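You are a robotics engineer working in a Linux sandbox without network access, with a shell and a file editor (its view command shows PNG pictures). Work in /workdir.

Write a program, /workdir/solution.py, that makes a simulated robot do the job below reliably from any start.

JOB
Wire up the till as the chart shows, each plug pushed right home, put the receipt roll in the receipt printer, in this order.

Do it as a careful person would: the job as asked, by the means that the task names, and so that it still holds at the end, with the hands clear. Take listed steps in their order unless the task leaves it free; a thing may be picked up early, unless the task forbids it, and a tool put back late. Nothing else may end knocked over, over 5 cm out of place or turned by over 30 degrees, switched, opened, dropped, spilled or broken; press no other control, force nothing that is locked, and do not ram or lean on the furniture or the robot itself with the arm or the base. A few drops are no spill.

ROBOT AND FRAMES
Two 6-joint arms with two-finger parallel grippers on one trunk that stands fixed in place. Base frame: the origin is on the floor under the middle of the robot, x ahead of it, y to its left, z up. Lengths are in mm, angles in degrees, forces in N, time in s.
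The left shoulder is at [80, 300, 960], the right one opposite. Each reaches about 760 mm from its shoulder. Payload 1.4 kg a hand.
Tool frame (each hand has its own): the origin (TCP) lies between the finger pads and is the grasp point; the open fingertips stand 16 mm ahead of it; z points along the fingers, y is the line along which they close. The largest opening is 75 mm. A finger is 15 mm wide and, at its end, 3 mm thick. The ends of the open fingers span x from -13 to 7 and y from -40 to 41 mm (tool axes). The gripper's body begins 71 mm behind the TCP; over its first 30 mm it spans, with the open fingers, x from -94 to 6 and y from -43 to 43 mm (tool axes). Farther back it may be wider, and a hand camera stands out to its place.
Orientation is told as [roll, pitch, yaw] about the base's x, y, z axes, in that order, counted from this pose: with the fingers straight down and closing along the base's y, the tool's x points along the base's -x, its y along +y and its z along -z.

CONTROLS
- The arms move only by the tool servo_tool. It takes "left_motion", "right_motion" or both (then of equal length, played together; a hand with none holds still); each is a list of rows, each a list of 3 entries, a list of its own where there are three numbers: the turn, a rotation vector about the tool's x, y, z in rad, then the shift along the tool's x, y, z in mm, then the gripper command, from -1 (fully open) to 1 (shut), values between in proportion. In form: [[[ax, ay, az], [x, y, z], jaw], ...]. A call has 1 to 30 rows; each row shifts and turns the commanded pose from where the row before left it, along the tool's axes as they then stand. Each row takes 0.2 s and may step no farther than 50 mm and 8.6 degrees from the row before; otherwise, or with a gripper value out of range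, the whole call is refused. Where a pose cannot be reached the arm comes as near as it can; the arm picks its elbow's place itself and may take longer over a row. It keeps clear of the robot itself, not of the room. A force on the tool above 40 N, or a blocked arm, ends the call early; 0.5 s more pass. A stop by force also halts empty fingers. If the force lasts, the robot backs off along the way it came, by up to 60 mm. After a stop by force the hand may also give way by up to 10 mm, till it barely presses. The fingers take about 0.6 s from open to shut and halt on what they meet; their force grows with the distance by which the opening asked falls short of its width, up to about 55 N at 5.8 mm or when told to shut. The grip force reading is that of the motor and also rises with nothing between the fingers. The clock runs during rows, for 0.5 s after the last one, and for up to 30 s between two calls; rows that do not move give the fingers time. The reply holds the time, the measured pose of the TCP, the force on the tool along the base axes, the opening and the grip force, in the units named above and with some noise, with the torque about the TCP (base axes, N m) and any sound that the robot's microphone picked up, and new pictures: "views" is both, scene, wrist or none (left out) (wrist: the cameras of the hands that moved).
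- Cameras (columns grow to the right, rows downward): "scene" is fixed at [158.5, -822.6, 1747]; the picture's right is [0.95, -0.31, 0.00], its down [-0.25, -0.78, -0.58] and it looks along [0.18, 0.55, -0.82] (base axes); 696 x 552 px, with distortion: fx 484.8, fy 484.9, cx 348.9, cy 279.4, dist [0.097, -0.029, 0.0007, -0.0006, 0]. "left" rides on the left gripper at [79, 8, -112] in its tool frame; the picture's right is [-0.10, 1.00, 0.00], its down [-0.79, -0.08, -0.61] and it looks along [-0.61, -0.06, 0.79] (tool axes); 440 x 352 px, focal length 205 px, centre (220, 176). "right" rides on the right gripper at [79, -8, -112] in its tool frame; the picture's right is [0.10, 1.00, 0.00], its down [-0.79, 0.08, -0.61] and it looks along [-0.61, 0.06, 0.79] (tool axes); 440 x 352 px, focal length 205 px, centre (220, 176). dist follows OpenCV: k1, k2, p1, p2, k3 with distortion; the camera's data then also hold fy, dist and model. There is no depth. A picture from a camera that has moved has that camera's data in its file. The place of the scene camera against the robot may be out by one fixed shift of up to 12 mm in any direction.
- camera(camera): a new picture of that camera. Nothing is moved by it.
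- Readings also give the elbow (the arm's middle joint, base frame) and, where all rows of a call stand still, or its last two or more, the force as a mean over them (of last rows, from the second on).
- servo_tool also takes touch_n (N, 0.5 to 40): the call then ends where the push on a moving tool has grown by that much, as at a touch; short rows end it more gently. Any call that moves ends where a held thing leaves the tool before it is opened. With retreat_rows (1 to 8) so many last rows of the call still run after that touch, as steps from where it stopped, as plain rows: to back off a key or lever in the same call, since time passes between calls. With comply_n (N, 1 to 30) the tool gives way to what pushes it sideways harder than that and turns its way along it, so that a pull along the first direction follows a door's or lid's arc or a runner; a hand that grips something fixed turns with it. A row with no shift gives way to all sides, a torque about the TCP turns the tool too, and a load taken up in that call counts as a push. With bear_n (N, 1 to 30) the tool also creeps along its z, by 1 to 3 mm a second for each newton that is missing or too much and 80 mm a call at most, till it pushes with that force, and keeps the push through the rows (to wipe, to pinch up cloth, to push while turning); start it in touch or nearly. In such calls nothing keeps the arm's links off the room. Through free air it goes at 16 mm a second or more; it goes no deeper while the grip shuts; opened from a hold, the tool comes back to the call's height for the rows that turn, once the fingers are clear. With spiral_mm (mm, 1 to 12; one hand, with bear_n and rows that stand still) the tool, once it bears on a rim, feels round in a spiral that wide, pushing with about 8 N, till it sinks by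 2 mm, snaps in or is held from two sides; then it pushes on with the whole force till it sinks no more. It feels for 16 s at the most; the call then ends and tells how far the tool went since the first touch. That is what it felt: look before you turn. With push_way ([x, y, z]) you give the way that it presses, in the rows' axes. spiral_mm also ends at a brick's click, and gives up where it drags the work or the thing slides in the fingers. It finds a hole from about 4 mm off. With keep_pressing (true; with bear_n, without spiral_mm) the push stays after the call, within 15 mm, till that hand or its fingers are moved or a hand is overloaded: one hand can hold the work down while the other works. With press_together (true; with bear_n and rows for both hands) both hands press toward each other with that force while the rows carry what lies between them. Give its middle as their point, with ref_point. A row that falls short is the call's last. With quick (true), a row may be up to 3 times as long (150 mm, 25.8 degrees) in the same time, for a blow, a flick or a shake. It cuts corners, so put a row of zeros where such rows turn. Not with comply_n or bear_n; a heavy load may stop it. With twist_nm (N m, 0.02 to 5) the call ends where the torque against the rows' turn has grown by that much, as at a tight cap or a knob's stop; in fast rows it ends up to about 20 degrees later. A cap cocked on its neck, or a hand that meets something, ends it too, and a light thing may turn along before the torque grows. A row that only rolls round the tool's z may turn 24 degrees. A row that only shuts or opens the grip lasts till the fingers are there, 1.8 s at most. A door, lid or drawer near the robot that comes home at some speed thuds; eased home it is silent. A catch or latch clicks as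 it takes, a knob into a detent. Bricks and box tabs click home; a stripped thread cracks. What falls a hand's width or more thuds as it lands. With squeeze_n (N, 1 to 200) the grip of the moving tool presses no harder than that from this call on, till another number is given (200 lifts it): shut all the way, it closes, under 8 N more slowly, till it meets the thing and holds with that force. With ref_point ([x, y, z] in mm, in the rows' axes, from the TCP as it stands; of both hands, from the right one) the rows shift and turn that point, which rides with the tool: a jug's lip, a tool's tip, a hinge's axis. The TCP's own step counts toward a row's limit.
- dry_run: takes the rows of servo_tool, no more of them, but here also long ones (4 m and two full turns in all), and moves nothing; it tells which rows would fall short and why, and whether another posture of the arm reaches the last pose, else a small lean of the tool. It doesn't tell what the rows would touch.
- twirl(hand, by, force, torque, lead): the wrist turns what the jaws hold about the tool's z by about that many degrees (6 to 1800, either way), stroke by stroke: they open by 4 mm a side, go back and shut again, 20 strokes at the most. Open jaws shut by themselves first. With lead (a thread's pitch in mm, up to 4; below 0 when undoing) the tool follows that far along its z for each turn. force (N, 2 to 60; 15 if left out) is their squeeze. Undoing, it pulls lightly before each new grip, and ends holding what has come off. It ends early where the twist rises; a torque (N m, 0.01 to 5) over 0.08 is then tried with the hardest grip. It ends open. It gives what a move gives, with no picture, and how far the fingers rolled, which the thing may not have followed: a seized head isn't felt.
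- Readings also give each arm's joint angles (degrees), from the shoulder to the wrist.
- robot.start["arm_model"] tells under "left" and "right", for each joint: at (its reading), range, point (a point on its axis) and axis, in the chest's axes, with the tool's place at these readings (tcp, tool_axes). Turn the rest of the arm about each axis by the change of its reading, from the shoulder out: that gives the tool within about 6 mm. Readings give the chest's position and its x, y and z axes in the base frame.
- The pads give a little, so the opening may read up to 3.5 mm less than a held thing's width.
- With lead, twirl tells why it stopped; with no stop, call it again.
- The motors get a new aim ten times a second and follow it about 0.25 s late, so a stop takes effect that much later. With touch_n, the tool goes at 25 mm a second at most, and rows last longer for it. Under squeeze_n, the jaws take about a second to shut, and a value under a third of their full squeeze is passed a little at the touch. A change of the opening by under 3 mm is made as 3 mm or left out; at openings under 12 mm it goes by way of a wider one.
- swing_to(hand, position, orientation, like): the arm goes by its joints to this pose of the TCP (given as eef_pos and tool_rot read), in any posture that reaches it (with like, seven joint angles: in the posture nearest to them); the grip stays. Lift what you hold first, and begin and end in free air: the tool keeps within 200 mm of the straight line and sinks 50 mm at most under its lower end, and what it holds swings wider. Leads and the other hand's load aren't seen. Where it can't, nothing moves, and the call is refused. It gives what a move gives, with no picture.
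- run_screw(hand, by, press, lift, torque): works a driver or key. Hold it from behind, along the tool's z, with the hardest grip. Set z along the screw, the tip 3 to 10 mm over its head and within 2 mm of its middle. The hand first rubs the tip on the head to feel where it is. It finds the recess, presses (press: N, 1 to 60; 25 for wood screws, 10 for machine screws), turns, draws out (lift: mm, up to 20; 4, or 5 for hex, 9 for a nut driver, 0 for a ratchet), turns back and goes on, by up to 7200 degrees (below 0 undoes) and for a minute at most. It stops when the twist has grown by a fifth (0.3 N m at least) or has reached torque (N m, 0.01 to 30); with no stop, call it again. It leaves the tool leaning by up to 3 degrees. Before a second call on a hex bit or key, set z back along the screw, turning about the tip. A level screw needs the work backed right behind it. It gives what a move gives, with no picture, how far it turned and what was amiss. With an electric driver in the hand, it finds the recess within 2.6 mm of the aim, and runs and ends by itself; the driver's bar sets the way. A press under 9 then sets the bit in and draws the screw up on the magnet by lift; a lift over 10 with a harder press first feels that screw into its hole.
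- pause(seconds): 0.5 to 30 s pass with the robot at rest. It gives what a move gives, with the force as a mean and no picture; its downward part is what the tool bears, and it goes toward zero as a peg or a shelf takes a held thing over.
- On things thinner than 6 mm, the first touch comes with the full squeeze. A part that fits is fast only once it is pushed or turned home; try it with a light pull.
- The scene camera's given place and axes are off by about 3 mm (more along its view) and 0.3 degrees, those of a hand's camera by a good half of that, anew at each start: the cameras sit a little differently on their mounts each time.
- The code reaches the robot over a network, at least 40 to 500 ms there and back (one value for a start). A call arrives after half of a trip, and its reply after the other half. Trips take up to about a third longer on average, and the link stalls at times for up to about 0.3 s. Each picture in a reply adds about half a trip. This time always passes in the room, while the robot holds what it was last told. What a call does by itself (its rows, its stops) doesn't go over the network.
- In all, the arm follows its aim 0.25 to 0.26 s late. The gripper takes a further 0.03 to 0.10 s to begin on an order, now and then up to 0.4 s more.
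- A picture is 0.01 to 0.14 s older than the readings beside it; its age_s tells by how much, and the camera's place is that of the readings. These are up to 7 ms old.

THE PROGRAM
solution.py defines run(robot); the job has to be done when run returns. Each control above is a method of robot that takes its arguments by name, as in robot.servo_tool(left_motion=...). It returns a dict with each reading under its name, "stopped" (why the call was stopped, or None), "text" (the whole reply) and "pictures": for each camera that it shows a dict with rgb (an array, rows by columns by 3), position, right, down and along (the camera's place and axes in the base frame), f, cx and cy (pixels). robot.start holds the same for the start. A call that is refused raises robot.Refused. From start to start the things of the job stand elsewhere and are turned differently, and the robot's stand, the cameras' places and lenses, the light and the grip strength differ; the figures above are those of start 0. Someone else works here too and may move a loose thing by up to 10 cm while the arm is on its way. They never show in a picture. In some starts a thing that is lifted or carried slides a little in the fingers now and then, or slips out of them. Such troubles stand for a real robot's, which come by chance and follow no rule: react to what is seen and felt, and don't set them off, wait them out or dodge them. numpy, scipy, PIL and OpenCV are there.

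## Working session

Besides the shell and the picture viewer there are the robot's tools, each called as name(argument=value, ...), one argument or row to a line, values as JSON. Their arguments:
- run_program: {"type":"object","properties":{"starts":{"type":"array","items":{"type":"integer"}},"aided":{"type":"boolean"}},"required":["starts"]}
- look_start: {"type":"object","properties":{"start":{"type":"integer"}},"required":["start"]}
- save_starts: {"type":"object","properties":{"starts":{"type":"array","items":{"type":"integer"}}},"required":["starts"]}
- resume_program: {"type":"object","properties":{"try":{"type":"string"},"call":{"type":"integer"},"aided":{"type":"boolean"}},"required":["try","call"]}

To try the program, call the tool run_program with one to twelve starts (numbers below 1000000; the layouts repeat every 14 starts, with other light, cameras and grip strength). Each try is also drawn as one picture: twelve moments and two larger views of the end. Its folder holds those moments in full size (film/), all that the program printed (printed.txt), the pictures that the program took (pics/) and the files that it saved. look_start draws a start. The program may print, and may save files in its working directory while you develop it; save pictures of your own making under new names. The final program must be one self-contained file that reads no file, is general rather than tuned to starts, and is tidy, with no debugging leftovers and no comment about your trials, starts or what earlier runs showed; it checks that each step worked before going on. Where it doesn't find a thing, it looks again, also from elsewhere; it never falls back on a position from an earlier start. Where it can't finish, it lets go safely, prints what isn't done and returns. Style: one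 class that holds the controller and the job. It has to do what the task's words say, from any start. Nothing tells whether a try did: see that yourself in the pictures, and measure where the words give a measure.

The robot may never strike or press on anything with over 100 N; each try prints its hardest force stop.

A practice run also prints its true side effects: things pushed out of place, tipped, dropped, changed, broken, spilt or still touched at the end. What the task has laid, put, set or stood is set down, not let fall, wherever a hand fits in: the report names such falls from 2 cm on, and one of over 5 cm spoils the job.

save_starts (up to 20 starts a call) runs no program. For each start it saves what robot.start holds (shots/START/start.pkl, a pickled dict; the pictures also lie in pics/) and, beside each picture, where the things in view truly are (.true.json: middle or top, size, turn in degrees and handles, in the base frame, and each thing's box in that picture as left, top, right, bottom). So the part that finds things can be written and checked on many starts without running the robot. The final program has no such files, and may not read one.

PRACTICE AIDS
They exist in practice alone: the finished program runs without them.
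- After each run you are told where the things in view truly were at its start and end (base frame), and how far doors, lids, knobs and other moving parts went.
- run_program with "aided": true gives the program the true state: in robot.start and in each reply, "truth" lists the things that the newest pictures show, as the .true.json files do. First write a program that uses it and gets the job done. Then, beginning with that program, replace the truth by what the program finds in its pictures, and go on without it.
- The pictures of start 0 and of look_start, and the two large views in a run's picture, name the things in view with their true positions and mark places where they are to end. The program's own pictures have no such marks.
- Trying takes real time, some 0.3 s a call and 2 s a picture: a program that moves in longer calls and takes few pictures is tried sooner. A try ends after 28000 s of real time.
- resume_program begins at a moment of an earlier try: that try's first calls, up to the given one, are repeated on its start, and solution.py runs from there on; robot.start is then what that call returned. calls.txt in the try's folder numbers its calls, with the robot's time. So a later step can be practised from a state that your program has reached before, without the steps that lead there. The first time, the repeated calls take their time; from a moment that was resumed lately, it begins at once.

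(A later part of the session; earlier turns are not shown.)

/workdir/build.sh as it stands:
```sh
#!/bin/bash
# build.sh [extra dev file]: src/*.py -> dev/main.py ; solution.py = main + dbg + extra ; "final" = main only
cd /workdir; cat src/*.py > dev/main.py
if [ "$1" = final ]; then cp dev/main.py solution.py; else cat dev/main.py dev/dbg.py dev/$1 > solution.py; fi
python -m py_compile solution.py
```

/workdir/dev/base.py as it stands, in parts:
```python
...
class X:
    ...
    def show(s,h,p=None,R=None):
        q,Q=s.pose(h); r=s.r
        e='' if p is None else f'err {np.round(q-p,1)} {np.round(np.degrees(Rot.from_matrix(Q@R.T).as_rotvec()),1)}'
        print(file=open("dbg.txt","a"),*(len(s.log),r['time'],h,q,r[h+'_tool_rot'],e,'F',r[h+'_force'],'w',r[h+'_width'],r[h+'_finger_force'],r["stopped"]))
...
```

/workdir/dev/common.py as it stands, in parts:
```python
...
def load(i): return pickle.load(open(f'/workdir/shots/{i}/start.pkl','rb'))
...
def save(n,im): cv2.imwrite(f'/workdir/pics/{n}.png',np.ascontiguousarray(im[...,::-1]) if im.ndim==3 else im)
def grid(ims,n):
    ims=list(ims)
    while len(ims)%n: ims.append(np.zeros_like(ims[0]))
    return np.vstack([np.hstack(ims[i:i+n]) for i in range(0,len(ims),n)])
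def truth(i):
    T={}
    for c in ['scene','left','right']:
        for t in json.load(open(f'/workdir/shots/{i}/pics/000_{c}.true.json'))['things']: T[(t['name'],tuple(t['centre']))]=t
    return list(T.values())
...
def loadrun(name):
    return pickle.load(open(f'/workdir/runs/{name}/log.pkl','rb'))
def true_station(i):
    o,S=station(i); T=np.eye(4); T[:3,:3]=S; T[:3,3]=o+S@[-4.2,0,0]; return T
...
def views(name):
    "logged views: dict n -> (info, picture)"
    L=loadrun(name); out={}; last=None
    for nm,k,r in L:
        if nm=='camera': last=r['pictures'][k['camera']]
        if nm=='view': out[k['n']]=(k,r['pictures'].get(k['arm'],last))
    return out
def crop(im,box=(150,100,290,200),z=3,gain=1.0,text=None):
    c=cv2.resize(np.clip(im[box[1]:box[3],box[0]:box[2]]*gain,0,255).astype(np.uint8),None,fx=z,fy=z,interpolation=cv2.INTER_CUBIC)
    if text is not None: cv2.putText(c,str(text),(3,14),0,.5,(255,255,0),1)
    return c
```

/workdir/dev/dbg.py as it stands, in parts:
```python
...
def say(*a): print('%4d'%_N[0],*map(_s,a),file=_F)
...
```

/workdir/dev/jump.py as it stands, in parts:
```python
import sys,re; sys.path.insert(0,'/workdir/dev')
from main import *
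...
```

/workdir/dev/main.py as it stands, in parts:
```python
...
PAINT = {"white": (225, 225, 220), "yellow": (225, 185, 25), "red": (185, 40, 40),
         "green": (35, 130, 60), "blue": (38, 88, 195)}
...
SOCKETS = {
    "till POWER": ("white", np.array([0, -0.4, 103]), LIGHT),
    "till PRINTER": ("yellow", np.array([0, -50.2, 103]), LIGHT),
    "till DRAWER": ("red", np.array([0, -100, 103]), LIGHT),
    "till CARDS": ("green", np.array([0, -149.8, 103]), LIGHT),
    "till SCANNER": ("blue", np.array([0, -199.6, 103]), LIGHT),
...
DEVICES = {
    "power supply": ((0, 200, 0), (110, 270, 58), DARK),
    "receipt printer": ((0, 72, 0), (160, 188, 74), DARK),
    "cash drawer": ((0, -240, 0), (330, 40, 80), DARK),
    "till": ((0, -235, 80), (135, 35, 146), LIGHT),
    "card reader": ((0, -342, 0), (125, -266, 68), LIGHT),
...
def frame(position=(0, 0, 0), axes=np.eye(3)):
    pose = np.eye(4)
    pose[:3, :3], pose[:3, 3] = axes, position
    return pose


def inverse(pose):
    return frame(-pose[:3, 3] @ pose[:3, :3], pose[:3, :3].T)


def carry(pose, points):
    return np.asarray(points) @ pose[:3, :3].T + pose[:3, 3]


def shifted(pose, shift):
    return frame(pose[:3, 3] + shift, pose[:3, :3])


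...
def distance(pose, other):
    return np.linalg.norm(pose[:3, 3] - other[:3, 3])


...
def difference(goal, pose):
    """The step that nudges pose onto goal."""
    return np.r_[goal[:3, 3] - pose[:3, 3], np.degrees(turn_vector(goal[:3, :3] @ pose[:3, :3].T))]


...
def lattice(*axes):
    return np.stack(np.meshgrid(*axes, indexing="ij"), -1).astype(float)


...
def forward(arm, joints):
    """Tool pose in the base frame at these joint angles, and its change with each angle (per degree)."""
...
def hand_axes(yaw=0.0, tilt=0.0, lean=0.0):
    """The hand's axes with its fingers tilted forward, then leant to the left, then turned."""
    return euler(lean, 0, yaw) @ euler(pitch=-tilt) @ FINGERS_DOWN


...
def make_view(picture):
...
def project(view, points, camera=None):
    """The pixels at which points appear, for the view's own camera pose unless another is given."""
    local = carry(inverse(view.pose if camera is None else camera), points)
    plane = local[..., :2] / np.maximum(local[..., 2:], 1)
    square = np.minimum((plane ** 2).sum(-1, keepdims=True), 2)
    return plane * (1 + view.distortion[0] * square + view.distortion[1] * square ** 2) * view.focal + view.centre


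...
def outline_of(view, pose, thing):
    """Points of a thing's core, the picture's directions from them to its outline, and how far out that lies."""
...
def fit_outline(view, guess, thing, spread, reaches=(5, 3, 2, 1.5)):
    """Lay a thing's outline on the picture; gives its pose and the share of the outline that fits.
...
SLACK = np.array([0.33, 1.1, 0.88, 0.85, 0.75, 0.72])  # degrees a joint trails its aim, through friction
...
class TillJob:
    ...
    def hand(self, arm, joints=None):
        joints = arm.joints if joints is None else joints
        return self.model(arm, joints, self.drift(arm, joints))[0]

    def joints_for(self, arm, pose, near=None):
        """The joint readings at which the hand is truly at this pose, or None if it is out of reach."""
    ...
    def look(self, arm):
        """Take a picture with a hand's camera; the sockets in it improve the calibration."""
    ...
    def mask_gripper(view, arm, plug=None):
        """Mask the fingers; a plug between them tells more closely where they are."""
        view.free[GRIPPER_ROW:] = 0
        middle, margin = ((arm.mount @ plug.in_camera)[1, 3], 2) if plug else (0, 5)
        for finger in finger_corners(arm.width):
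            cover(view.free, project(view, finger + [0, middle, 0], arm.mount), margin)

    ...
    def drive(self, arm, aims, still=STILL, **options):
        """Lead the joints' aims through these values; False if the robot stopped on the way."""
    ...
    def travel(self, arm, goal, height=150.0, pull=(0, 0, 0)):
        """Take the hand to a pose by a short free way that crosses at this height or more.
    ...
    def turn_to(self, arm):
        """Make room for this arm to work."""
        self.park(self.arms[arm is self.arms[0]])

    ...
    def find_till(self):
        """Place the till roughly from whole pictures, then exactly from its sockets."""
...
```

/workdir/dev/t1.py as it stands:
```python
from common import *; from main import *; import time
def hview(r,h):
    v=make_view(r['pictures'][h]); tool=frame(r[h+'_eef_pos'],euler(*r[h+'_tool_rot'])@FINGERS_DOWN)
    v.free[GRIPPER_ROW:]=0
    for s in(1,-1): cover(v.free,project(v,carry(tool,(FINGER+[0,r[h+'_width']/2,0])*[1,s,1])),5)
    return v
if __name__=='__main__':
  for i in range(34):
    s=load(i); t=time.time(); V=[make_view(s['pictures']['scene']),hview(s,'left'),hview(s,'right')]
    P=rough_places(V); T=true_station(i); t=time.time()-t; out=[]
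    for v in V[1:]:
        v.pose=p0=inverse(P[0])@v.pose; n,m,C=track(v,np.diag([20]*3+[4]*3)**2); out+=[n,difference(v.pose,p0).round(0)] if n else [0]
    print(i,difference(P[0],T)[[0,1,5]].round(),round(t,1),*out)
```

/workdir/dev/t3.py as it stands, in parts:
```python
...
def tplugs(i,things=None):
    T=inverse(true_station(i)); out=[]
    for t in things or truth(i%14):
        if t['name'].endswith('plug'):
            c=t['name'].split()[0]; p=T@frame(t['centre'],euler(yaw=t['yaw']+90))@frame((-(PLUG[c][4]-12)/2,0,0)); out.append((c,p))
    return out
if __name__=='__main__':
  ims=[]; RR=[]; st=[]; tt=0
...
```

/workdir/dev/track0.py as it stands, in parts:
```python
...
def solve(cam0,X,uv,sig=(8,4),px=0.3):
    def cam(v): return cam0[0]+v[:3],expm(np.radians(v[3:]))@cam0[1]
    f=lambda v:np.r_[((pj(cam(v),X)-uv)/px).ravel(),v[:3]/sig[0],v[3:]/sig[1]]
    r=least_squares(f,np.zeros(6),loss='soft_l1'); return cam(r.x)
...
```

View /workdir/runs/011_start8/film.png

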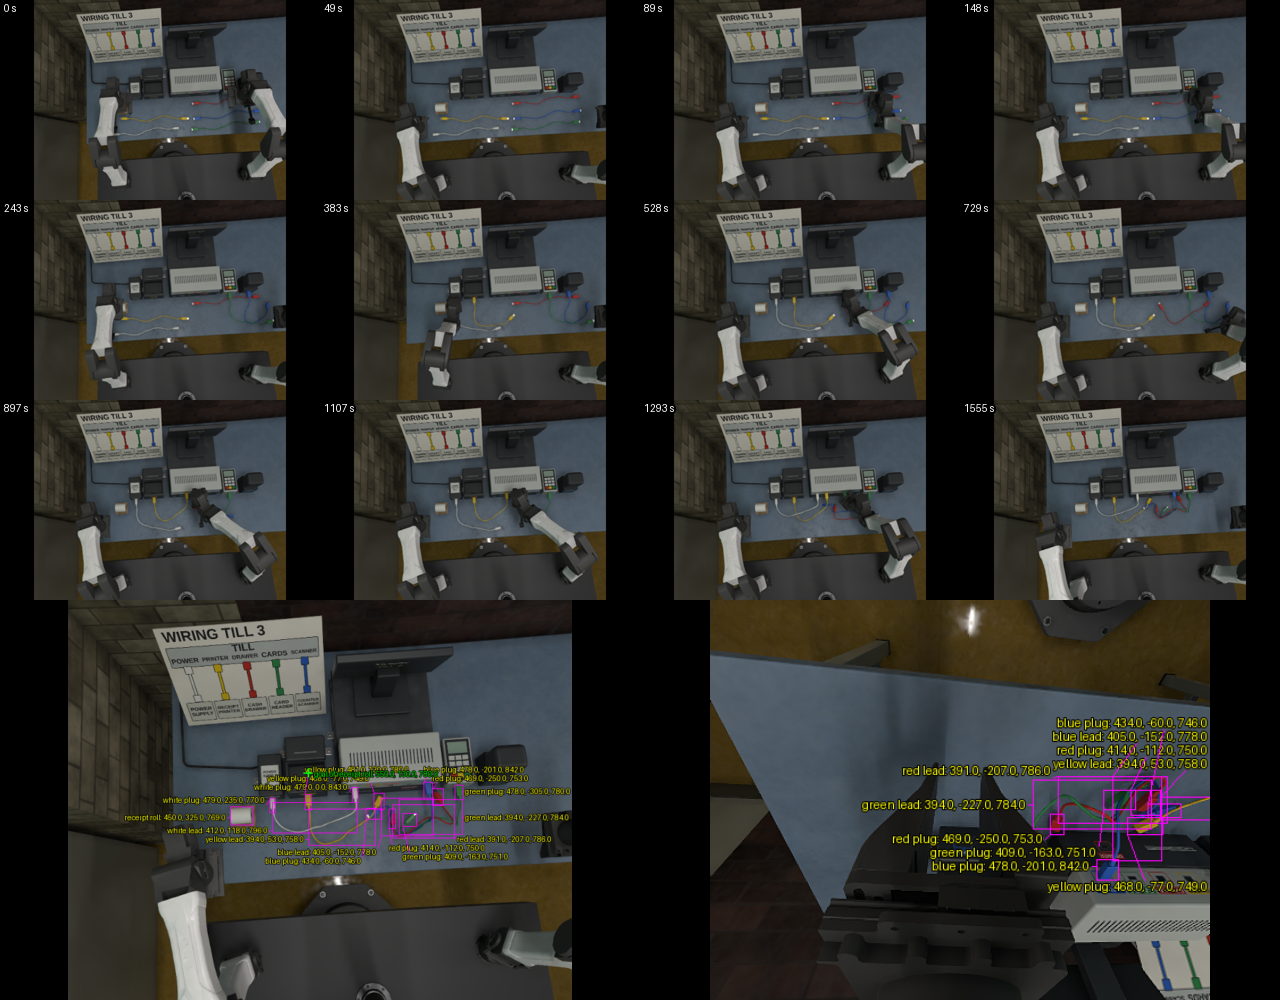

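```bash
cd /workdir/dev && cat > lay.py <<'E'
import sys; sys.path.insert(0,'/workdir/dev')
from main import *
from common import truth,true_station,save,grid
from t3 import tplugs
S=0.42
def px(p): return (int((460-p[1])*S),int((60-p[0])*S))
def draw(i,things=None,label=None):
    im=np.full((int(320*S),int(1130*S),3),(120,135,150),np.uint8); T=inverse(true_station(i))
    for lo,hi,sh in DEVICES.values(): cv2.rectangle(im,px(lo),px(hi),sh,-1)
    for n,(c,p,_) in SOCKETS.items(): cv2.circle(im,px(p+[25*(p[2]>60)+8,0,0]),3,PAINT[c],-1)
    cv2.rectangle(im,px((-22,354)),px((-69,297)),(255,255,255),-1)
    tp=tplugs(i,things)
    for t in things or truth(i%14):
        if t['name'].endswith('lead'):
            c=t['name'].split()[0]; P=carry(T,t['corners']); cv2.polylines(im,[np.int32([px(p) for p in P])],True,PAINT[c],1)
    for c,p in tp:
        cv2.fillConvexPoly(im,np.int32([px(q) for q in carry(p,[(-15,-8,0),(15,-8,0),(28,0,0),(15,8,0),(-15,8,0)])]),PAINT[c])
    cv2.putText(im,str(i if label is None else label),(3,14),0,.5,(0,0,0),1); im[-1]=0; im[:,-1]=0
    return im
if __name__=='__main__': save('lay',grid([draw(i) for i in range(14)],3))
E
OMP_NUM_THREADS=1 python lay.py
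```

```text
(no output)
```

View /workdir/pics/lay.png

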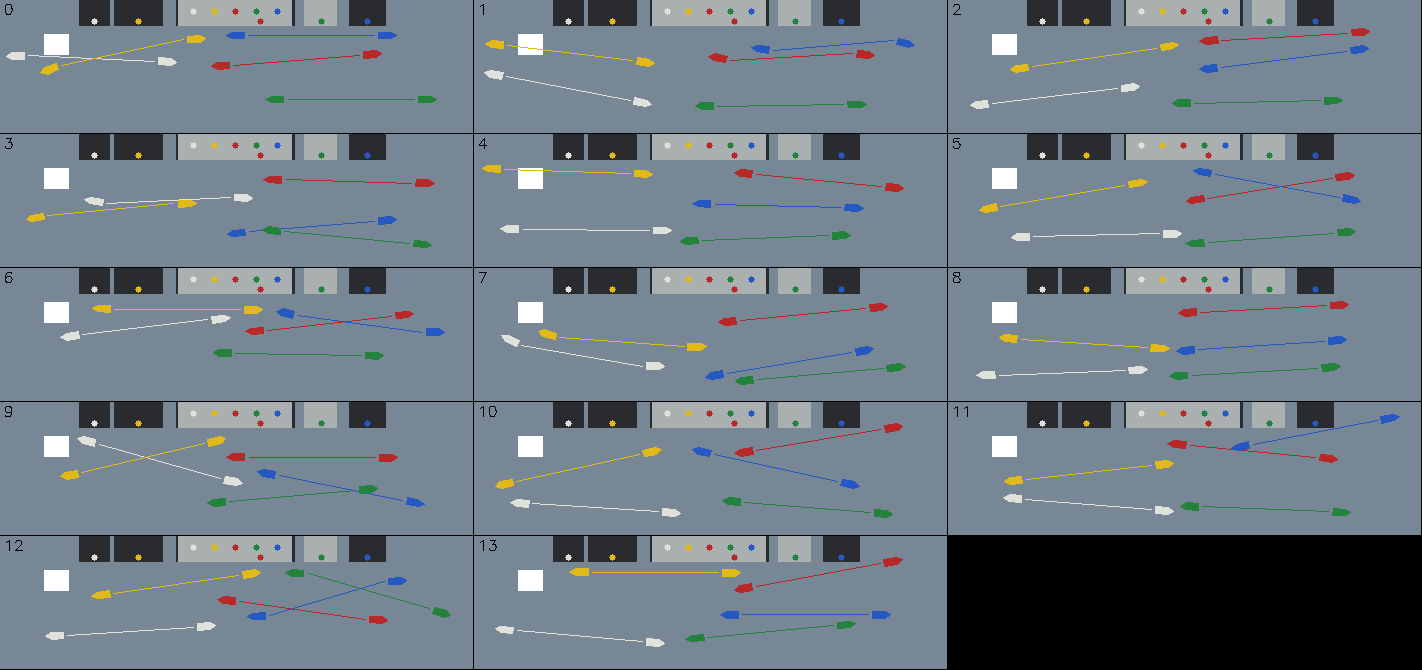

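```bash
cd /workdir/dev && cat > pickfit.py <<'E'
import sys; sys.path.insert(0,'/workdir/dev')
from main import *
from common import views,crop,grid,save
from t3 import tplugs
def mkview(k,p):
    v=make_view(p); v.pose=k['pose']; v.table=k['table']; v.hand=k['hand']
    TillJob.mask_gripper(v,SimpleNamespace(mount=k['nominal'],width=k['width'])); return v
if __name__=='__main__':
  ims=[]
  for a in sys.argv[1:]:
    run,n,c=a.split(':'); V=views(run); k,p=V[int(n)]; v=mkview(k,p)
    pose=min([q for kind,q,s in k['plugs'] if kind==c and not s],key=lambda q:distance(q,k['hand']))
    fit,share=fit_outline(v,pose,c,(4,4,1,1,1,6),(7,4,2.5,1.5))
    im=(p['rgb']*(0.6+0.4*v.free[...,None])*1.3).clip(0,255).astype(np.uint8)
    u=project(v,pose[:3,3]).astype(int); box=(u[0]-55,u[1]-45,u[0]+55,u[1]+45); z=3
    cr=crop(im,box,z,1,'%s %.2f'%(n,share))
    for P,col in((pose,(0,255,255)),(fit,(255,0,255))):
        pts,outs,r=outline_of(v,P,c)
        for q in project(v,carry(P,pts))+outs*(r*1.2)[:,None]: cv2.circle(cr,tuple(np.int32((q-box[:2]+.5)*z)),1,col,-1)
    ims.append(cr)
  save('show',grid(ims,4))
E
OMP_NUM_THREADS=1 python pickfit.py 011_start3:276:white 011_start3:321:red 011_start3:583:yellow 011_start3:328:white 011_start8:340:red 011_start8:356:blue 011_start8:674:blue 011_start3:955:red
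```

```text
Traceback (most recent call last):
  File "/workdir/dev/pickfit.py", line 16, in <module>
    cr=crop(im,box,z,1,'%s %.2f'%(n,share))
  File "/workdir/dev/common.py", line 51, in crop
    c=cv2.resize(np.clip(im[box[1]:box[3],box[0]:box[2]]*gain,0,255).astype(np.uint8),None,fx=z,fy=z,interpolation=cv2.INTER_CUBIC)
cv2.error: OpenCV(4.12.0) /io/opencv/modules/imgproc/src/resize.cpp:4208: error: (-215:Assertion failed) !ssize.empty() in function 'resize'
```

View /workdir/pics/show.png

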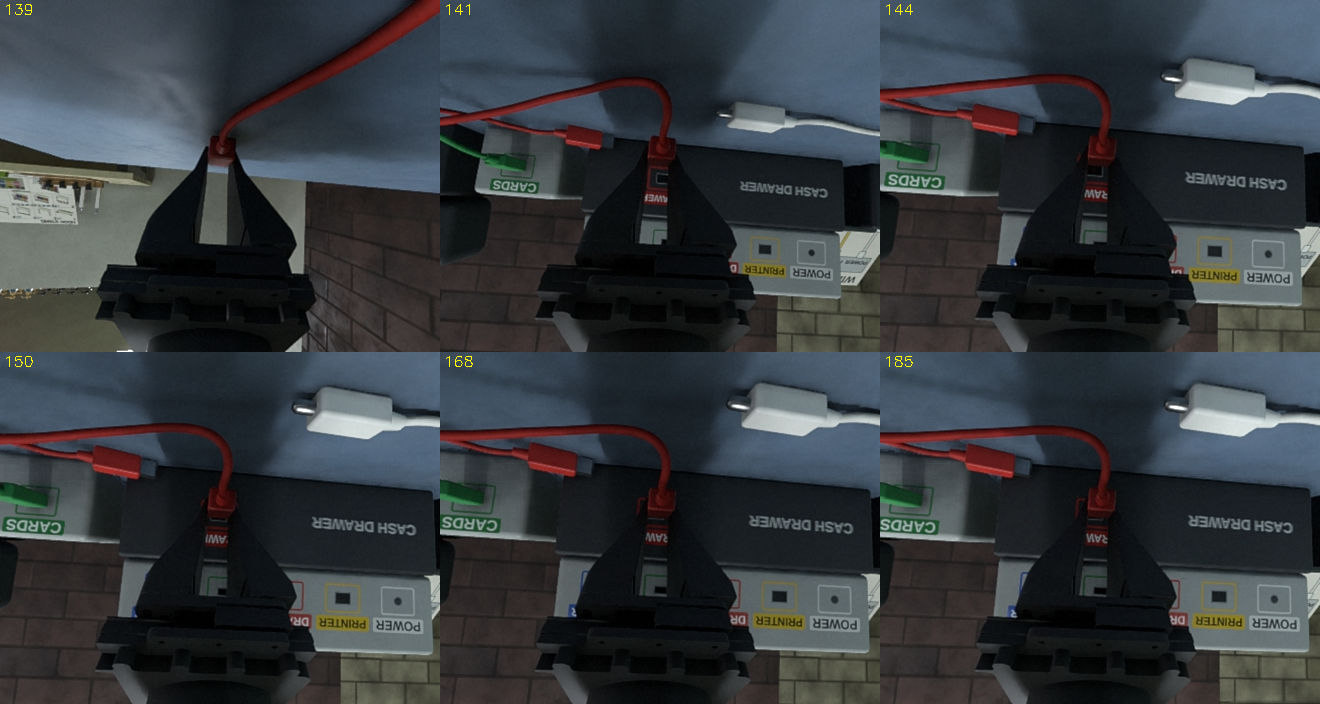

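```bash
cd /workdir/dev && sed -i 's/u=project(v,pose\[:3,3\]).astype(int); box/u=np.clip(project(v,pose[:3,3]).astype(int),(55,45),(385,300)); box/' pickfit.py && OMP_NUM_THREADS=1 python pickfit.py 011_start3:276:white 011_start3:321:red 011_start3:583:yellow 011_start3:328:white 011_start8:340:red 011_start8:356:blue 011_start8:674:blue 011_start3:955:red
```

```text
(no output)
```

View /workdir/pics/show.png

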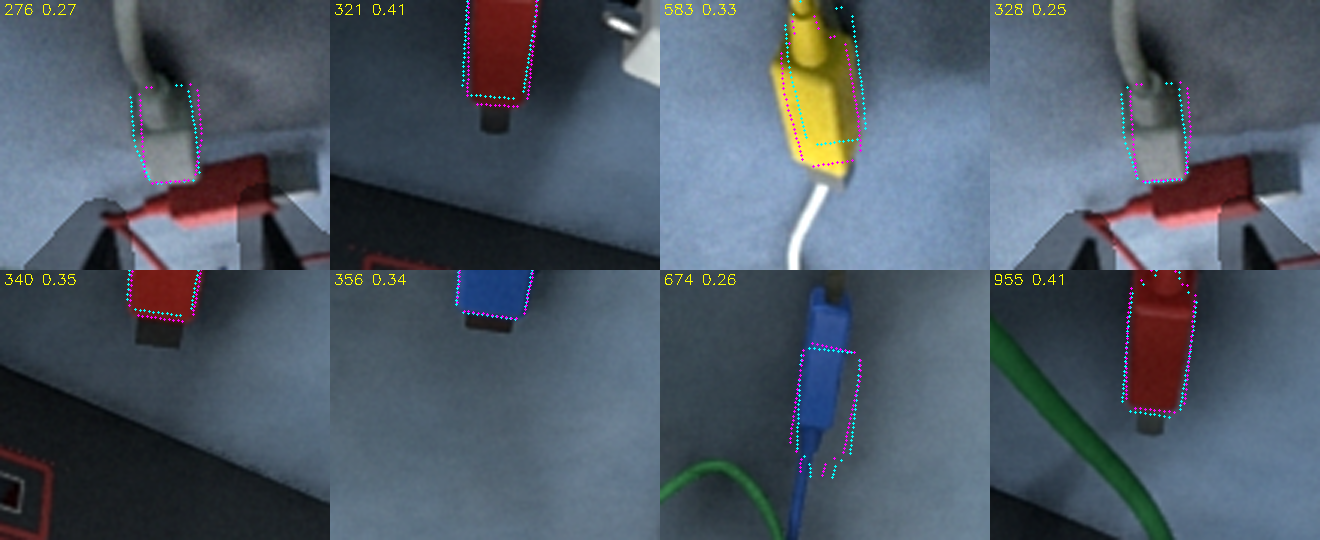

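```bash
cd /workdir
cat > dev/exp.py <<'E'
def experiment(j):
    j.find_till()
    for name,socket in (('right','scanner'),('right','cash drawer'),('right','till CARDS'),('left','power supply'),('left','till POWER')):
        arm=j.arms[name=='right']; j.turn_to(arm); arm.opening=15
        goal=frame(SOCKETS[socket][1]+[-55,0,9],hand_axes(0,47))
        arm.slack=np.array([-SLACK,SLACK])
        j.travel(arm,shifted(goal,[-20,0,0]),130); j.look(arm)
        for n,hold in ((2,3),(4,4)):
            lead=None
            for it in range(4):
                q=j.joints_for(arm,goal,arm.joints)
                if lead is None:
                    adv=np.linalg.solve(forward(arm,q)[1],np.r_[j.till[:3,0],0,0,0]); sg=np.where(adv>0,1,-1); lead=sg*SLACK
                back=sg*np.maximum(abs(adv)*7,0.2)
                aims=[q-back-sg*SLACK*1.2]*2+[q-back+lead*0.3]+[q+lead-back*(1-(i+1)/n) for i in range(n)]
                j.drive(arm,aims,still=hold)
                lead=arm.aim-arm.joints
                say(socket,n,it,'err',difference(j.hand(arm),goal),'lead',np.round(lead*100))
            q=arm.joints
            j.drive(arm,[arm.aim+adv*6*(i+1)/n for i in range(n)],still=hold)
            say(socket,n,'cont','err',difference(j.hand(arm),shifted(goal,[6,0,0])),'lead',np.round((arm.aim-arm.joints)*100),'adv',np.round(adv*600))
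E
./build.sh exp.py
```

```text
(no output)
```

run_program(
  starts=[3,8],
)

```text
start 3: the program ran to its end; ended at 200 s after 75 calls; force stops 0; side effects: none; picture: runs/012_start3/film.png
truly, at the start (base frame, mm): white lead middle [395.0, 59.0, 743.0]; white plug middle [404.0, -112.0, 746.0], turned 177.0 degrees; white plug middle [395.0, 229.0, 747.0], turned -9.0 degrees; yellow lead middle [382.0, 196.0, 743.0]; yellow plug middle [390.0, 20.0, 748.0], turned -179.0 degrees; yellow plug middle [357.0, 371.0, 747.0], turned 10.0 degrees; red lead middle [443.0, -370.0, 743.0]; red plug middle [447.0, -195.0, 747.0], turned -1.0 degrees; red plug middle [439.0, -546.0, 747.0], turned 179.0 degrees; green lead middle [310.0, -366.0, 743.0]; green plug middle [325.0, -194.0, 745.0], turned -5.0 degrees; green plug middle [294.0, -539.0, 745.0], turned 175.0 degrees; blue lead middle [350.0, -282.0, 743.0]; blue plug middle [320.0, -110.0, 745.0], turned 5.0 degrees; blue plug middle [350.0, -455.0, 745.0], turned -175.0 degrees; receipt roll middle [450.0, 325.0, 769.0], turned 0.0 degrees
truly, at the end (base frame, mm): white lead middle [395.0, 59.0, 743.0]; white plug middle [404.0, -112.0, 746.0], turned 177.0 degrees; white plug middle [395.0, 229.0, 747.0], turned -9.0 degrees; yellow lead middle [382.0, 196.0, 743.0]; yellow plug middle [390.0, 20.0, 748.0], turned -179.0 degrees; yellow plug middle [357.0, 371.0, 747.0], turned 10.0 degrees; red lead middle [443.0, -370.0, 743.0]; red plug middle [447.0, -195.0, 747.0], turned -1.0 degrees; red plug middle [439.0, -546.0, 747.0], turned 179.0 degrees; green lead middle [310.0, -366.0, 743.0]; green plug middle [325.0, -194.0, 745.0], turned -5.0 degrees; green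 plug middle [294.0, -539.0, 745.0], turned 175.0 degrees; blue lead middle [350.0, -282.0, 743.0]; blue plug middle [320.0, -110.0, 745.0], turned 5.0 degrees; blue plug middle [350.0, -455.0, 745.0], turned -175.0 degrees; receipt roll middle [450.0, 325.0, 769.0], turned 0.0 degrees

start 8: the program ran to its end; ended at 172 s after 75 calls; force stops 0; side effects: none; picture: runs/012_start8/film.png
truly, at the start (base frame, mm): white lead middle [306.0, 188.0, 743.0]; white plug middle [312.0, 15.0, 746.0], turned -178.0 degrees; white plug middle [301.0, 362.0, 746.0], turned 2.0 degrees; yellow lead middle [376.0, 136.0, 743.0]; yellow plug middle [365.0, -39.0, 747.0], turned 176.0 degrees; yellow plug middle [388.0, 311.0, 747.0], turned -4.0 degrees; red lead middle [458.0, -291.0, 743.0]; red plug middle [450.0, -116.0, 747.0], turned 3.0 degrees; red plug middle [467.0, -466.0, 747.0], turned -177.0 degrees; green lead middle [309.0, -271.0, 743.0]; green plug middle [299.0, -97.0, 745.0], turned 3.0 degrees; green plug middle [319.0, -444.0, 745.0], turned -177.0 degrees; blue lead middle [372.0, -287.0, 743.0]; blue plug middle [360.0, -114.0, 745.0], turned 4.0 degrees; blue plug middle [383.0, -460.0, 745.0], turned -176.0 degrees; receipt roll middle [450.0, 325.0, 769.0], turned 0.0 degrees
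truly, at the end (base frame, mm): white lead middle [306.0, 188.0, 743.0]; white plug middle [301.0, 362.0, 746.0], turned 2.0 degrees; yellow lead middle [376.0, 136.0, 743.0]; yellow plug middle [388.0, 311.0, 747.0], turned -4.0 degrees; red lead middle [458.0, -291.0, 743.0]; red plug middle [450.0, -116.0, 747.0], turned 3.0 degrees; red plug middle [467.0, -466.0, 747.0], turned -177.0 degrees; green lead middle [309.0, -271.0, 743.0]; green plug middle [299.0, -97.0, 745.0], turned 3.0 degrees; green plug middle [319.0, -444.0, 745.0], turned -177.0 degrees; blue lead middle [372.0, -287.0, 743.0]; blue plug middle [360.0, -114.0, 745.0], turned 4.0 degrees; blue plug middle [383.0, -460.0, 745.0], turned -176.0 degrees; receipt roll middle [450.0, 325.0, 769.0], turned 0.0 degrees; receipt printer top [550.0, 130.0, 780.0], turned -90.0 degrees
```

```bash
cd /workdir && for s in 3 8; do awk '$1>22' runs/012_start$s/dbg.txt | grep -v look | sed -E 's/\.0( |\])/\1/g' | cut -c6-150 | awk '{if($0~/ 0 err/)printf "\n"; sub(/lead.*/,"",$0); sub(/^.* err /,"",$0); split($0,a,/[][ ]+/); printf "(%s %s %s) ",a[2],a[3],a[4]}'; echo; done; awk '$1>22 && $1<40' runs/012_start3/dbg.txt | cut -c1-170; tail -1 runs/012_start3/dbg.txt
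```

```text
(1.6 -0.8 0.2) (-0.9 0.7 -0.7) (-0.5 -1.2 -1.1) (0 -2.6 0.4) 
(-1.3 0.7 -1.6) (1.9 0.1 1.4) (-3.2 -3 -3) (1.6 -0.1 -0.4) (2.2 3.3 1.4) 
(-2.2 -2.1 -3.5) (1.2 -0.1 2.2) (-0 0.2 -1.3) (0.8 1.3 -0.5) (0.4 2.7 0.8) 
(-1.9 0.5 -5.1) (-0.1 -0.1 1.3) (-1.2 -1.9 -0.6) (1.7 -0.7 2.8) (1.1 0.2 1.6) 
(-2 -2.2 -5) (1 0.8 1.9) (-0.4 0.1 -0.7) (-1.1 -0.5 -1.2) (-1.2 1.8 0) 
(0.1 -0.9 -0) (0.6 0.1 -0.1) (-0.1 0.3 -0) (-2.5 0.8 -1.7) (-1.3 0 0.5) 
(1 -0 0.4) (0.1 0.1 -0.2) (-0.4 0.7 0.6) (-2.8 0.6 -2.8) (-0.3 -0.8 -0.2) 
(-1.3 -1.2 0.9) (-0.2 -0.6 -0.5) (1.9 -0.6 0.9) (-2.2 3.4 -5) (-1.8 2.1 0.4) 
(-1.1 -0.7 -0.9) (0.3 0.1 -0.7) (-0.3 0.7 -1.5) (-0.5 0.5 -0.6) (-0.3 -0.8 3.5) (199.40 real 74) 
(-0.3 -0.3 -0.7) (0.2 -1.1 0.6) (-0.3 -0.7 0.3) (-0.9 -1.7 -1.1) 
(-0.5 1.2 0) (-2.4 -1.9 -1.4) (2 1.2 0.9) (-1.1 -0.5 -0.7) (0.9 -0.5 1.4) 
(-1.8 -0.4 -0.3) (0.6 0.6 0.3) (1.2 -0.1 0.4) (1 -0.2 0.7) (0.8 1 0.7) 
(-0.8 -0.7 -0.1) (0.5 0.2 -1.3) (-0.8 -0.1 0.4) (-0.9 -0.7 -1.4) (0.7 0.3 0) 
(-0 -1.2 -1.1) (0.3 -0.2 -0.4) (-0.4 1 0.9) (-0.4 0.8 -0.4) (-0.5 0.1 -0.2) 
(0.1 -1.6 0.6) (0.3 -0.4 -1.2) (-0.3 1.1 -0.6) (-1.3 0.9 -0.5) (-0 -0.6 0.6) 
(0.4 0.4 0.1) (-0.4 0 0.1) (0.3 -0.4 -0.7) (0.1 -0.1 0.9) (-0.8 -0.2 0.9) 
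(-1.4 -0.5 1.4) (-2.3 3.6 -2.3) (1.9 -3.3 1.3) (-0.6 0.7 -2.2) (-0.2 1 0.3) 
(-2.4 0.7 -4.3) (-1.6 2.9 -2.8) (0.4 -2.2 2.9) (1.9 -1.7 4.5) (1.2 -1 5.7) (172.30 real 66) 
  23 scanner 4 1 err [1.6 -0.8 0.2 -0.1 -0.2 0.0] lead [29.0 79.0 -86.0 120.0 68.0 78.0]
  24 scanner 4 2 err [-0.9 0.7 -0.7 0.1 0.1 -0.1] lead [24.0 80.0 -102.0 122.0 65.0 67.0]
  25 scanner 4 3 err [-0.5 -1.2 -1.1 0.1 -0.1 0.2] lead [58.0 52.0 -103.0 146.0 108.0 94.0]
  26 scanner 4 cont err [0.0 -2.6 0.4 -0.0 -0.3 0.0] lead [71.0 73.0 -99.0 144.0 104.0 96.0] adv [41.0 76.0 -137.0 53.0 29.0 31.0]
  28   look r marks 2 [-80.5 -161.9 40.8 -0.4 -46.0 0.6] corr [-0.4 -0.8 -0.8]
  29 cash drawer 2 0 err [-1.3 0.7 -1.6 0.2 -0.2 -0.1] lead [-50.0 88.0 -136.0 173.0 -83.0 -101.0]
  30 cash drawer 2 1 err [1.9 0.1 1.4 0.0 0.2 0.1] lead [-30.0 95.0 -73.0 91.0 -55.0 -86.0]
  31 cash drawer 2 2 err [-3.2 -3.0 -3.0 -0.3 0.7 -0.2] lead [-8.0 88.0 -113.0 64.0 -50.0 -88.0]
  32 cash drawer 2 3 err [1.6 -0.1 -0.4 0.2 -0.1 0.0] lead [12.0 61.0 -94.0 91.0 -26.0 -77.0]
  33 cash drawer 2 cont err [2.2 3.3 1.4 0.4 -0.6 0.4] lead [-32.0 73.0 -96.0 133.0 -34.0 -85.0] adv [-46.0 75.0 -135.0 49.0 -32.0 -35.0]
  34 cash drawer 4 0 err [-2.2 -2.1 -3.5 -0.1 0.2 -0.0] lead [-19.0 72.0 -148.0 164.0 -70.0 -63.0]
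  35 cash drawer 4 1 err [1.2 -0.1 2.2 0.0 -0.0 -0.0] lead [-8.0 104.0 -119.0 108.0 -62.0 -56.0]
  36 cash drawer 4 2 err [-0.0 0.2 -1.3 -0.0 0.1 0.0] lead [-11.0 75.0 -112.0 120.0 -63.0 -56.0]
  37 cash drawer 4 3 err [0.8 1.3 -0.5 0.2 0.1 0.1] lead [-14.0 51.0 -81.0 112.0 -42.0 -62.0]
  38 cash drawer 4 cont err [0.4 2.7 0.8 0.2 -0.1 0.1] lead [-41.0 72.0 -89.0 113.0 -64.0 -83.0] adv [-46.0 75.0 -135.0 49.0 -32.0 -35.0]
  75 END 199.40 real 74 cpu 5 {}
```

```bash
cd /workdir && cat > dev/exp.py <<'E'
def experiment(j):
    j.find_till()
    arm=j.arms[1]; j.turn_to(arm); arm.opening=15
    goal=frame(SOCKETS['cash drawer'][1]+[-75,0,9],hand_axes(0,47))
    j.travel(arm,shifted(goal,[-20,0,0]),130); j.look(arm)
    q=j.joints_for(arm,goal,arm.joints)
    adv=np.linalg.solve(forward(arm,q)[1],np.r_[j.till[:3,0],0,0,0]); sg=np.where(adv>0,1,-1); lead=sg*SLACK
    def rep(tag): say(tag,np.round((arm.joints-q)*100),difference(j.hand(arm),goal)[:3])
    back=sg*np.maximum(abs(adv)*7,0.2)
    for n in (3,14):
        for it in range(5):
            j.drive(arm,[q-back-sg*SLACK*1.2]*2+[q-back+lead*0.3]+[q+lead-back*(1-(i+1)/n) for i in range(n)],still=4); rep('A%d'%n)
        for it in range(2): j.drive(arm,[],still=4); rep(' still')
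    for it in range(8):
        j.drive(arm,[arm.aim+sg*0.1],still=4); rep('step')
    for per in (1,2):
      for it in range(5):
        N=24//per
        j.drive(arm,[q+SLACK*(1.8-1.3*i/N)*(-1)**i for i in range(N) for _ in range(per)]+[q],still=3); rep('dither%d'%per)
E
./build.sh exp.py
```

```text
(no output)
```

run_program(
  starts=[3],
  aided=true,
)

```text
start 3: the program ran to its end; ended at 195 s after 58 calls; force stops 0; side effects: none; picture: runs/013_start3/film.png
truly, at the start (base frame, mm): white lead middle [395.0, 59.0, 743.0]; white plug middle [404.0, -112.0, 746.0], turned 177.0 degrees; white plug middle [395.0, 229.0, 747.0], turned -9.0 degrees; yellow lead middle [382.0, 196.0, 743.0]; yellow plug middle [390.0, 20.0, 748.0], turned -179.0 degrees; yellow plug middle [357.0, 371.0, 747.0], turned 10.0 degrees; red lead middle [443.0, -370.0, 743.0]; red plug middle [447.0, -195.0, 747.0], turned -1.0 degrees; red plug middle [439.0, -546.0, 747.0], turned 179.0 degrees; green lead middle [310.0, -366.0, 743.0]; green plug middle [325.0, -194.0, 745.0], turned -5.0 degrees; green plug middle [294.0, -539.0, 745.0], turned 175.0 degrees; blue lead middle [350.0, -282.0, 743.0]; blue plug middle [320.0, -110.0, 745.0], turned 5.0 degrees; blue plug middle [350.0, -455.0, 745.0], turned -175.0 degrees; receipt roll middle [450.0, 325.0, 769.0], turned 0.0 degrees
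truly, at the end (base frame, mm): white lead middle [395.0, 59.0, 743.0]; white plug middle [404.0, -112.0, 746.0], turned 177.0 degrees; white plug middle [395.0, 229.0, 747.0], turned -9.0 degrees; yellow lead middle [382.0, 196.0, 743.0]; yellow plug middle [390.0, 20.0, 748.0], turned -179.0 degrees; yellow plug middle [357.0, 371.0, 747.0], turned 10.0 degrees; red lead middle [443.0, -370.0, 743.0]; red plug middle [447.0, -195.0, 747.0], turned -1.0 degrees; red plug middle [439.0, -546.0, 747.0], turned 179.0 degrees; green plug middle [325.0, -194.0, 745.0], turned -5.0 degrees; blue lead middle [350.0, -282.0, 743.0]; blue plug middle [320.0, -110.0, 745.0], turned 5.0 degrees; blue plug middle [350.0, -455.0, 745.0], turned -175.0 degrees; receipt roll middle [450.0, 325.0, 769.0], turned 0.0 degrees; receipt printer top [550.0, 130.0, 780.0], turned -90.0 degrees
```

```bash
cd /workdir && grep -v look runs/013_start3/dbg.txt | sed -E 's/\.0( |\])/\1/' | sed -E 's/([0-9])\.0 /\1 /g' | cut -c1-100
```

```text
  17 A3 [31 7 5 -13 3 10.0] [-0.8 1.9 -0.4]
  18 A3 [17 24 -23 7 -2 10.0] [0.2 1.6 -0.6]
  19 A3 [-5 18 -15 5 -33 2.0] [0.2 0.8 -0.7]
  20 A3 [1 49 -31 2 -0 10.0] [0.6 0.5 -1.7]
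  21 A3 [14 36 41 -52 11 13.0] [-2.2 -0.3 -2.8]
  22  still [14 36 35 -47 11 13.0] [-2 -0.2 -2.7]
  23  still [14 39 29 -45 11 13.0] [-1.8 -0.1 -2.7]
  24 A14 [11 37 27 -56 0 13.0] [-1.3 0.3 -2.3]
  25 A14 [11 85 13 -50 -14 4.0] [-2 0.3 -4.9]
  26 A14 [22 64 14 -52 17 19.0] [-1.4 0.6 -3.4]
  27 A14 [29 116 23 -98 28 29.0] [-2.1 0.5 -6.0]
  28 A14 [24 125 -35 -64 15 28.0] [0.4 1.8 -4.8]
  29  still [20 128 -40 -63 13 24.0] [0.7 1.7 -4.8]
  30  still [19 128 -45 -59 11 23.0] [0.9 1.7 -4.7]
  31 step [21 128 -50 -53 13 25.0] [1 1.9 -4.6]
  32 step [17 130 -49 -61 1 21.0] [1.1 2 -4.7]
  33 step [12 156 -59 -44 0 21.0] [0.6 1.4 -6.3]
  34 step [9 159 -66 -37 -18 -44.0] [0.7 1.3 -6.4]
  35 step [-21 158 -66 -43 -38 -67.0] [1.5 -0.1 -6.3]
  36 step [-26 183 -71 -44 -45 -72.0] [1.3 -0.5 -7.7]
  37 step [-44 203 -78 -38 -88 -73.0] [1.1 -0.6 -9.0]
  38 step [-48 205 -82 -37 -91 -76.0] [1.3 -0.7 -9.0]
  40 dither1 [19 87 -32 -23 3 -9.0] [0 1.3 -3.5]
  42 dither1 [7 75 -17 -23 13 12.0] [-0.3 0.1 -3.4]
  44 dither1 [5 62 -6 -61 24 -2.0] [0.7 -0 -2.1]
  46 dither1 [11 107 4 -89 8 -11.0] [-0.6 0.1 -4.9]
  48 dither1 [8 91 -3 -103 -5 4.0] [0.7 1.1 -3.2]
  50 dither2 [19 108 24 -99 6 -16.0] [-1.7 0.1 -5.6]
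  52 dither2 [-41 94 17 -60 -36 -25.0] [-1 -2.8 -5.5]
  54 dither2 [-8 109 -8 -69 -28 -28.0] [-0.2 -0.2 -5.1]
  56 dither2 [-11 42 6 -56 -42 -35.0] [0.1 0.2 -1.9]
  58 dither2 [-36 104 -15 -80 -57 -68.0] [1.1 -1 -4.3]
  58 END 195.20 real 66 cpu 5 {}
```

```bash
cd /workdir/dev && cat > walk.py <<'E'
import sys; sys.path.insert(0,'/workdir/dev')
from main import *
from common import loadrun
import matplotlib; matplotlib.use('Agg'); import matplotlib.pyplot as plt
fig,ax=plt.subplots(2,2,figsize=(14,6))
for r,run in enumerate(sys.argv[1:]):
    L=loadrun(run); j=TillJob(SimpleNamespace(start=L[0][2]))
    for a,arm in enumerate(j.arms):
        P=[]
        for nm,k,_ in L:
            if nm=='drive' and k['arm']==arm.name and k['rows']:
                mv=k['q']-k['q0']
                if (abs(mv)>0.5).sum()>=4:
                    P.append([k['n'],*difference(forward(arm,k['a']-np.sign(mv)*SLACK*(abs(mv)>0.2))[0],forward(arm,k['q'])[0])])
        P=np.array(P)
        for c in range(6): ax[r,a].plot(P[:,0],P[:,1+c],'.-' if c<3 else ':',lw=.5,label='xyzabc'[c])
        ax[r,a].set_ylim(-20,20); ax[r,a].grid()
ax[0,0].legend(); plt.tight_layout(); plt.savefig('/workdir/pics/show.png',dpi=90)
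E
OMP_NUM_THREADS=1 python walk.py 011_start3 011_start8
```

```text
Traceback (most recent call last):
  File "/workdir/dev/walk.py", line 4, in <module>
    import matplotlib; matplotlib.use('Agg'); import matplotlib.pyplot as plt
    ^^^^^^^^^^^^^^^^^
ModuleNotFoundError: No module named 'matplotlib'
```

View /workdir/pics/show.png

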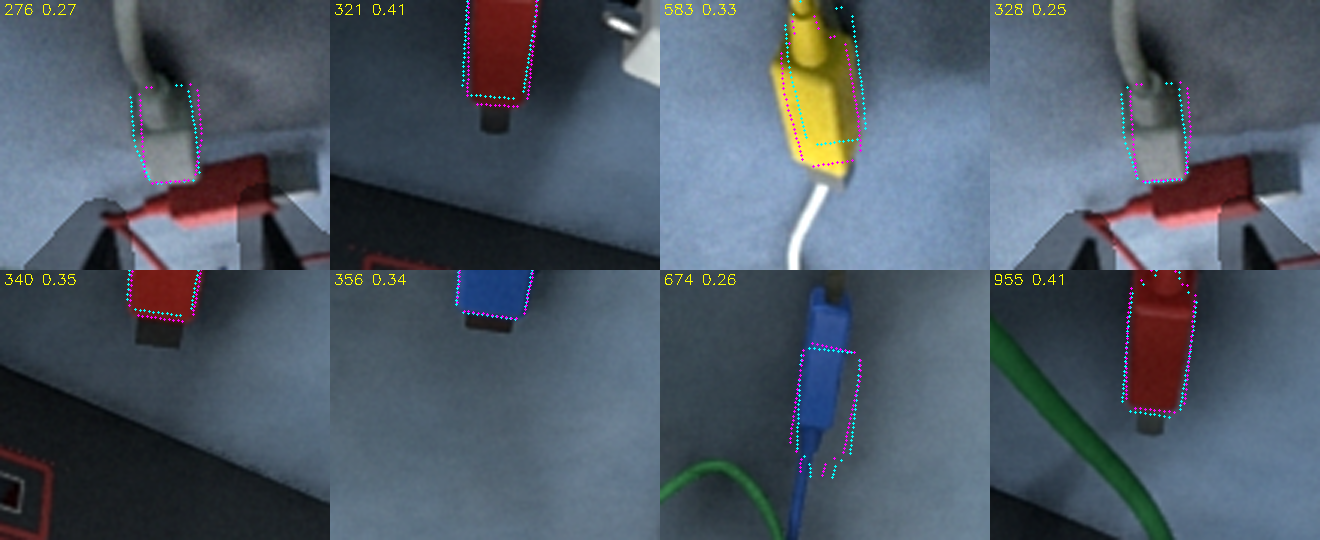

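```bash
cd /workdir/dev && cat > walk.py <<'E'
import sys; sys.path.insert(0,'/workdir/dev')
from main import *
from common import loadrun
np.set_printoptions(precision=1,suppress=True,linewidth=200)
for r,run in enumerate(sys.argv[1:]):
    L=loadrun(run); j=TillJob(SimpleNamespace(start=L[0][2]))
    for a,arm in enumerate(j.arms[1:]):
        P=[]
        for nm,k,_ in L:
            if nm=='drive' and k['arm']==arm.name and k['rows']:
                mv=k['q']-k['q0']
                if (abs(mv)>0.5).sum()>=4:
                    P.append([k['n'],*difference(forward(arm,k['a']-np.sign(mv)*SLACK*(abs(mv)>0.2))[0],forward(arm,k['q'])[0])])
        P=np.array(P)
        for c in np.array_split(P,10): print(int(c[0,0]),'median',np.median(c[:,1:],0),'sd',c[:,1:].std(0))
E
OMP_NUM_THREADS=1 python walk.py 011_start3; python - <<'E'
from common import *
L=loadrun('013_start3'); n=0
for nm,k,r in L:
    if nm=='servo_tool':
        n+=1
        if n in (17,18): print(np.round([a+b for a,b,c in k['right_motion']],4)[:,:]*[57.3,57.3,57.3,1,1,1]); print(r['time'])
E
```

```text
8 median [ 1.5  1.4  1.8  0.  -0.2  0. ] sd [3.3 2.9 4.6 0.6 0.7 0.3]
57 median [-0.2  0.2 -0.7 -0.  -0.1 -0.1] sd [2.4 1.1 5.9 0.5 1.  0.2]
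130 median [-2.7  1.6  1.1 -0.4  1.   0.6] sd [4.1 2.8 5.4 0.7 1.2 0.5]
322 median [-1.8  0.4  1.  -0.7  2.6  0.6] sd [3.9 2.4 7.6 0.6 0.8 0.3]
366 median [-1.4  0.1  2.4 -0.2  1.2  0.8] sd [3.5 3.4 5.1 0.7 0.9 0.4]
436 median [-3.8  1.1  0.1 -0.3  0.8  0.5] sd [6.  2.3 7.1 0.4 1.8 0.3]
568 median [ 1.4  1.9 -0.  -0.2  1.1  0.7] sd [2.9 1.9 4.5 0.9 1.  0.4]
622 median [ 2.2  2.2  1.2 -0.2  0.6  0.5] sd [4.  2.8 5.6 1.  1.3 0.2]
672 median [ 0.6 -0.5 -0.7 -0.2  1.9  0.7] sd [5.6 3.9 3.9 1.2 0.9 0.2]
906 median [ 0.9  0.3  0.5 -0.4  0.7  0.6] sd [3.2 1.6 5.2 0.6 0.8 0.4]
[[  0.81  -1.31   1.38 -11.72  -2.38   0.84]
 [  0.     0.     0.     0.     0.     0.  ]
 [ -0.21   1.8   -1.28   5.54  -0.72   5.61]
 [ -0.11   0.84  -0.58   0.95  -0.33   4.34]
 [ -0.01   0.     0.    -1.63  -0.05   1.66]
 [ -0.01  -0.     0.    -1.63  -0.06   1.67]
 [  0.     0.     0.     0.     0.     0.  ]
 [  0.     0.     0.     0.     0.     0.  ]
 [  0.     0.     0.     0.     0.     0.  ]]
50.2
[[  0.33  -2.64   1.86  -2.93   1.02 -13.53]
 [  0.     0.     0.     0.     0.     0.  ]
 [ -0.21   1.8   -1.28   5.54  -0.72   5.61]
 [ -0.11   0.84  -0.58   0.95  -0.33   4.34]
 [ -0.01   0.     0.    -1.63  -0.05   1.66]
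 [ -0.01  -0.     0.    -1.63  -0.06   1.67]
 [  0.     0.     0.     0.     0.     0.  ]
 [  0.     0.     0.     0.     0.     0.  ]
 [  0.     0.     0.     0.     0.     0.  ]]
53.0
```

```bash
cd /workdir/dev
python - <<'E'
from main import *
from common import views,crop,grid,save,load,true_station
V=views('011_start3'); ims=[]
def boxdraw(im,v,lo,hi,box,z,col):
    C=lattice(*zip(lo,hi)).reshape(-1,3)
    for a in range(8):
        for b in range(a):
            if (C[a]!=C[b]).sum()==1:
                u=(project(v,np.linspace(C[a],C[b],12))-box[:2]+.5)*z
                for q in u: cv2.circle(im,tuple(np.int32(q)),1,col,-1)
cands=[(n,k['hand'][:3,3].round(),k['marks']) for n,(k,p) in V.items() if k['arm']=='right' and k['hand'][2,3]>100 and k['hand'][1,3]<-180][:30]
for n in (12,14):
    n=min(V,key=lambda a:abs(a-n)); k,p=V[n]; v=make_view(p); v.pose=k['pose']; box=np.array((0,60,220,270))
    im=crop(p['rgb'],box,2,2.0,n); boxdraw(im,v,*DEVICES['scanner'][:2],box,2,(255,255,0)); ims.append(im[::-1,::-1])
s=load(3); v=make_view(s['pictures']['scene']); v.pose=inverse(true_station(3))@v.pose
u=project(v,np.array([40,-415,80.])).astype(int); box=np.array([u[0]-73,u[1]-70,u[0]+73,u[1]+70])
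im=crop(s['pictures']['scene']['rgb'],box,3,2.0); boxdraw(im,v,*DEVICES['scanner'][:2],box,3,(255,255,0)); ims.append(cv2.resize(im,(440,420)))
save('show',grid(ims,3))
E
```

```text
(no output)
```

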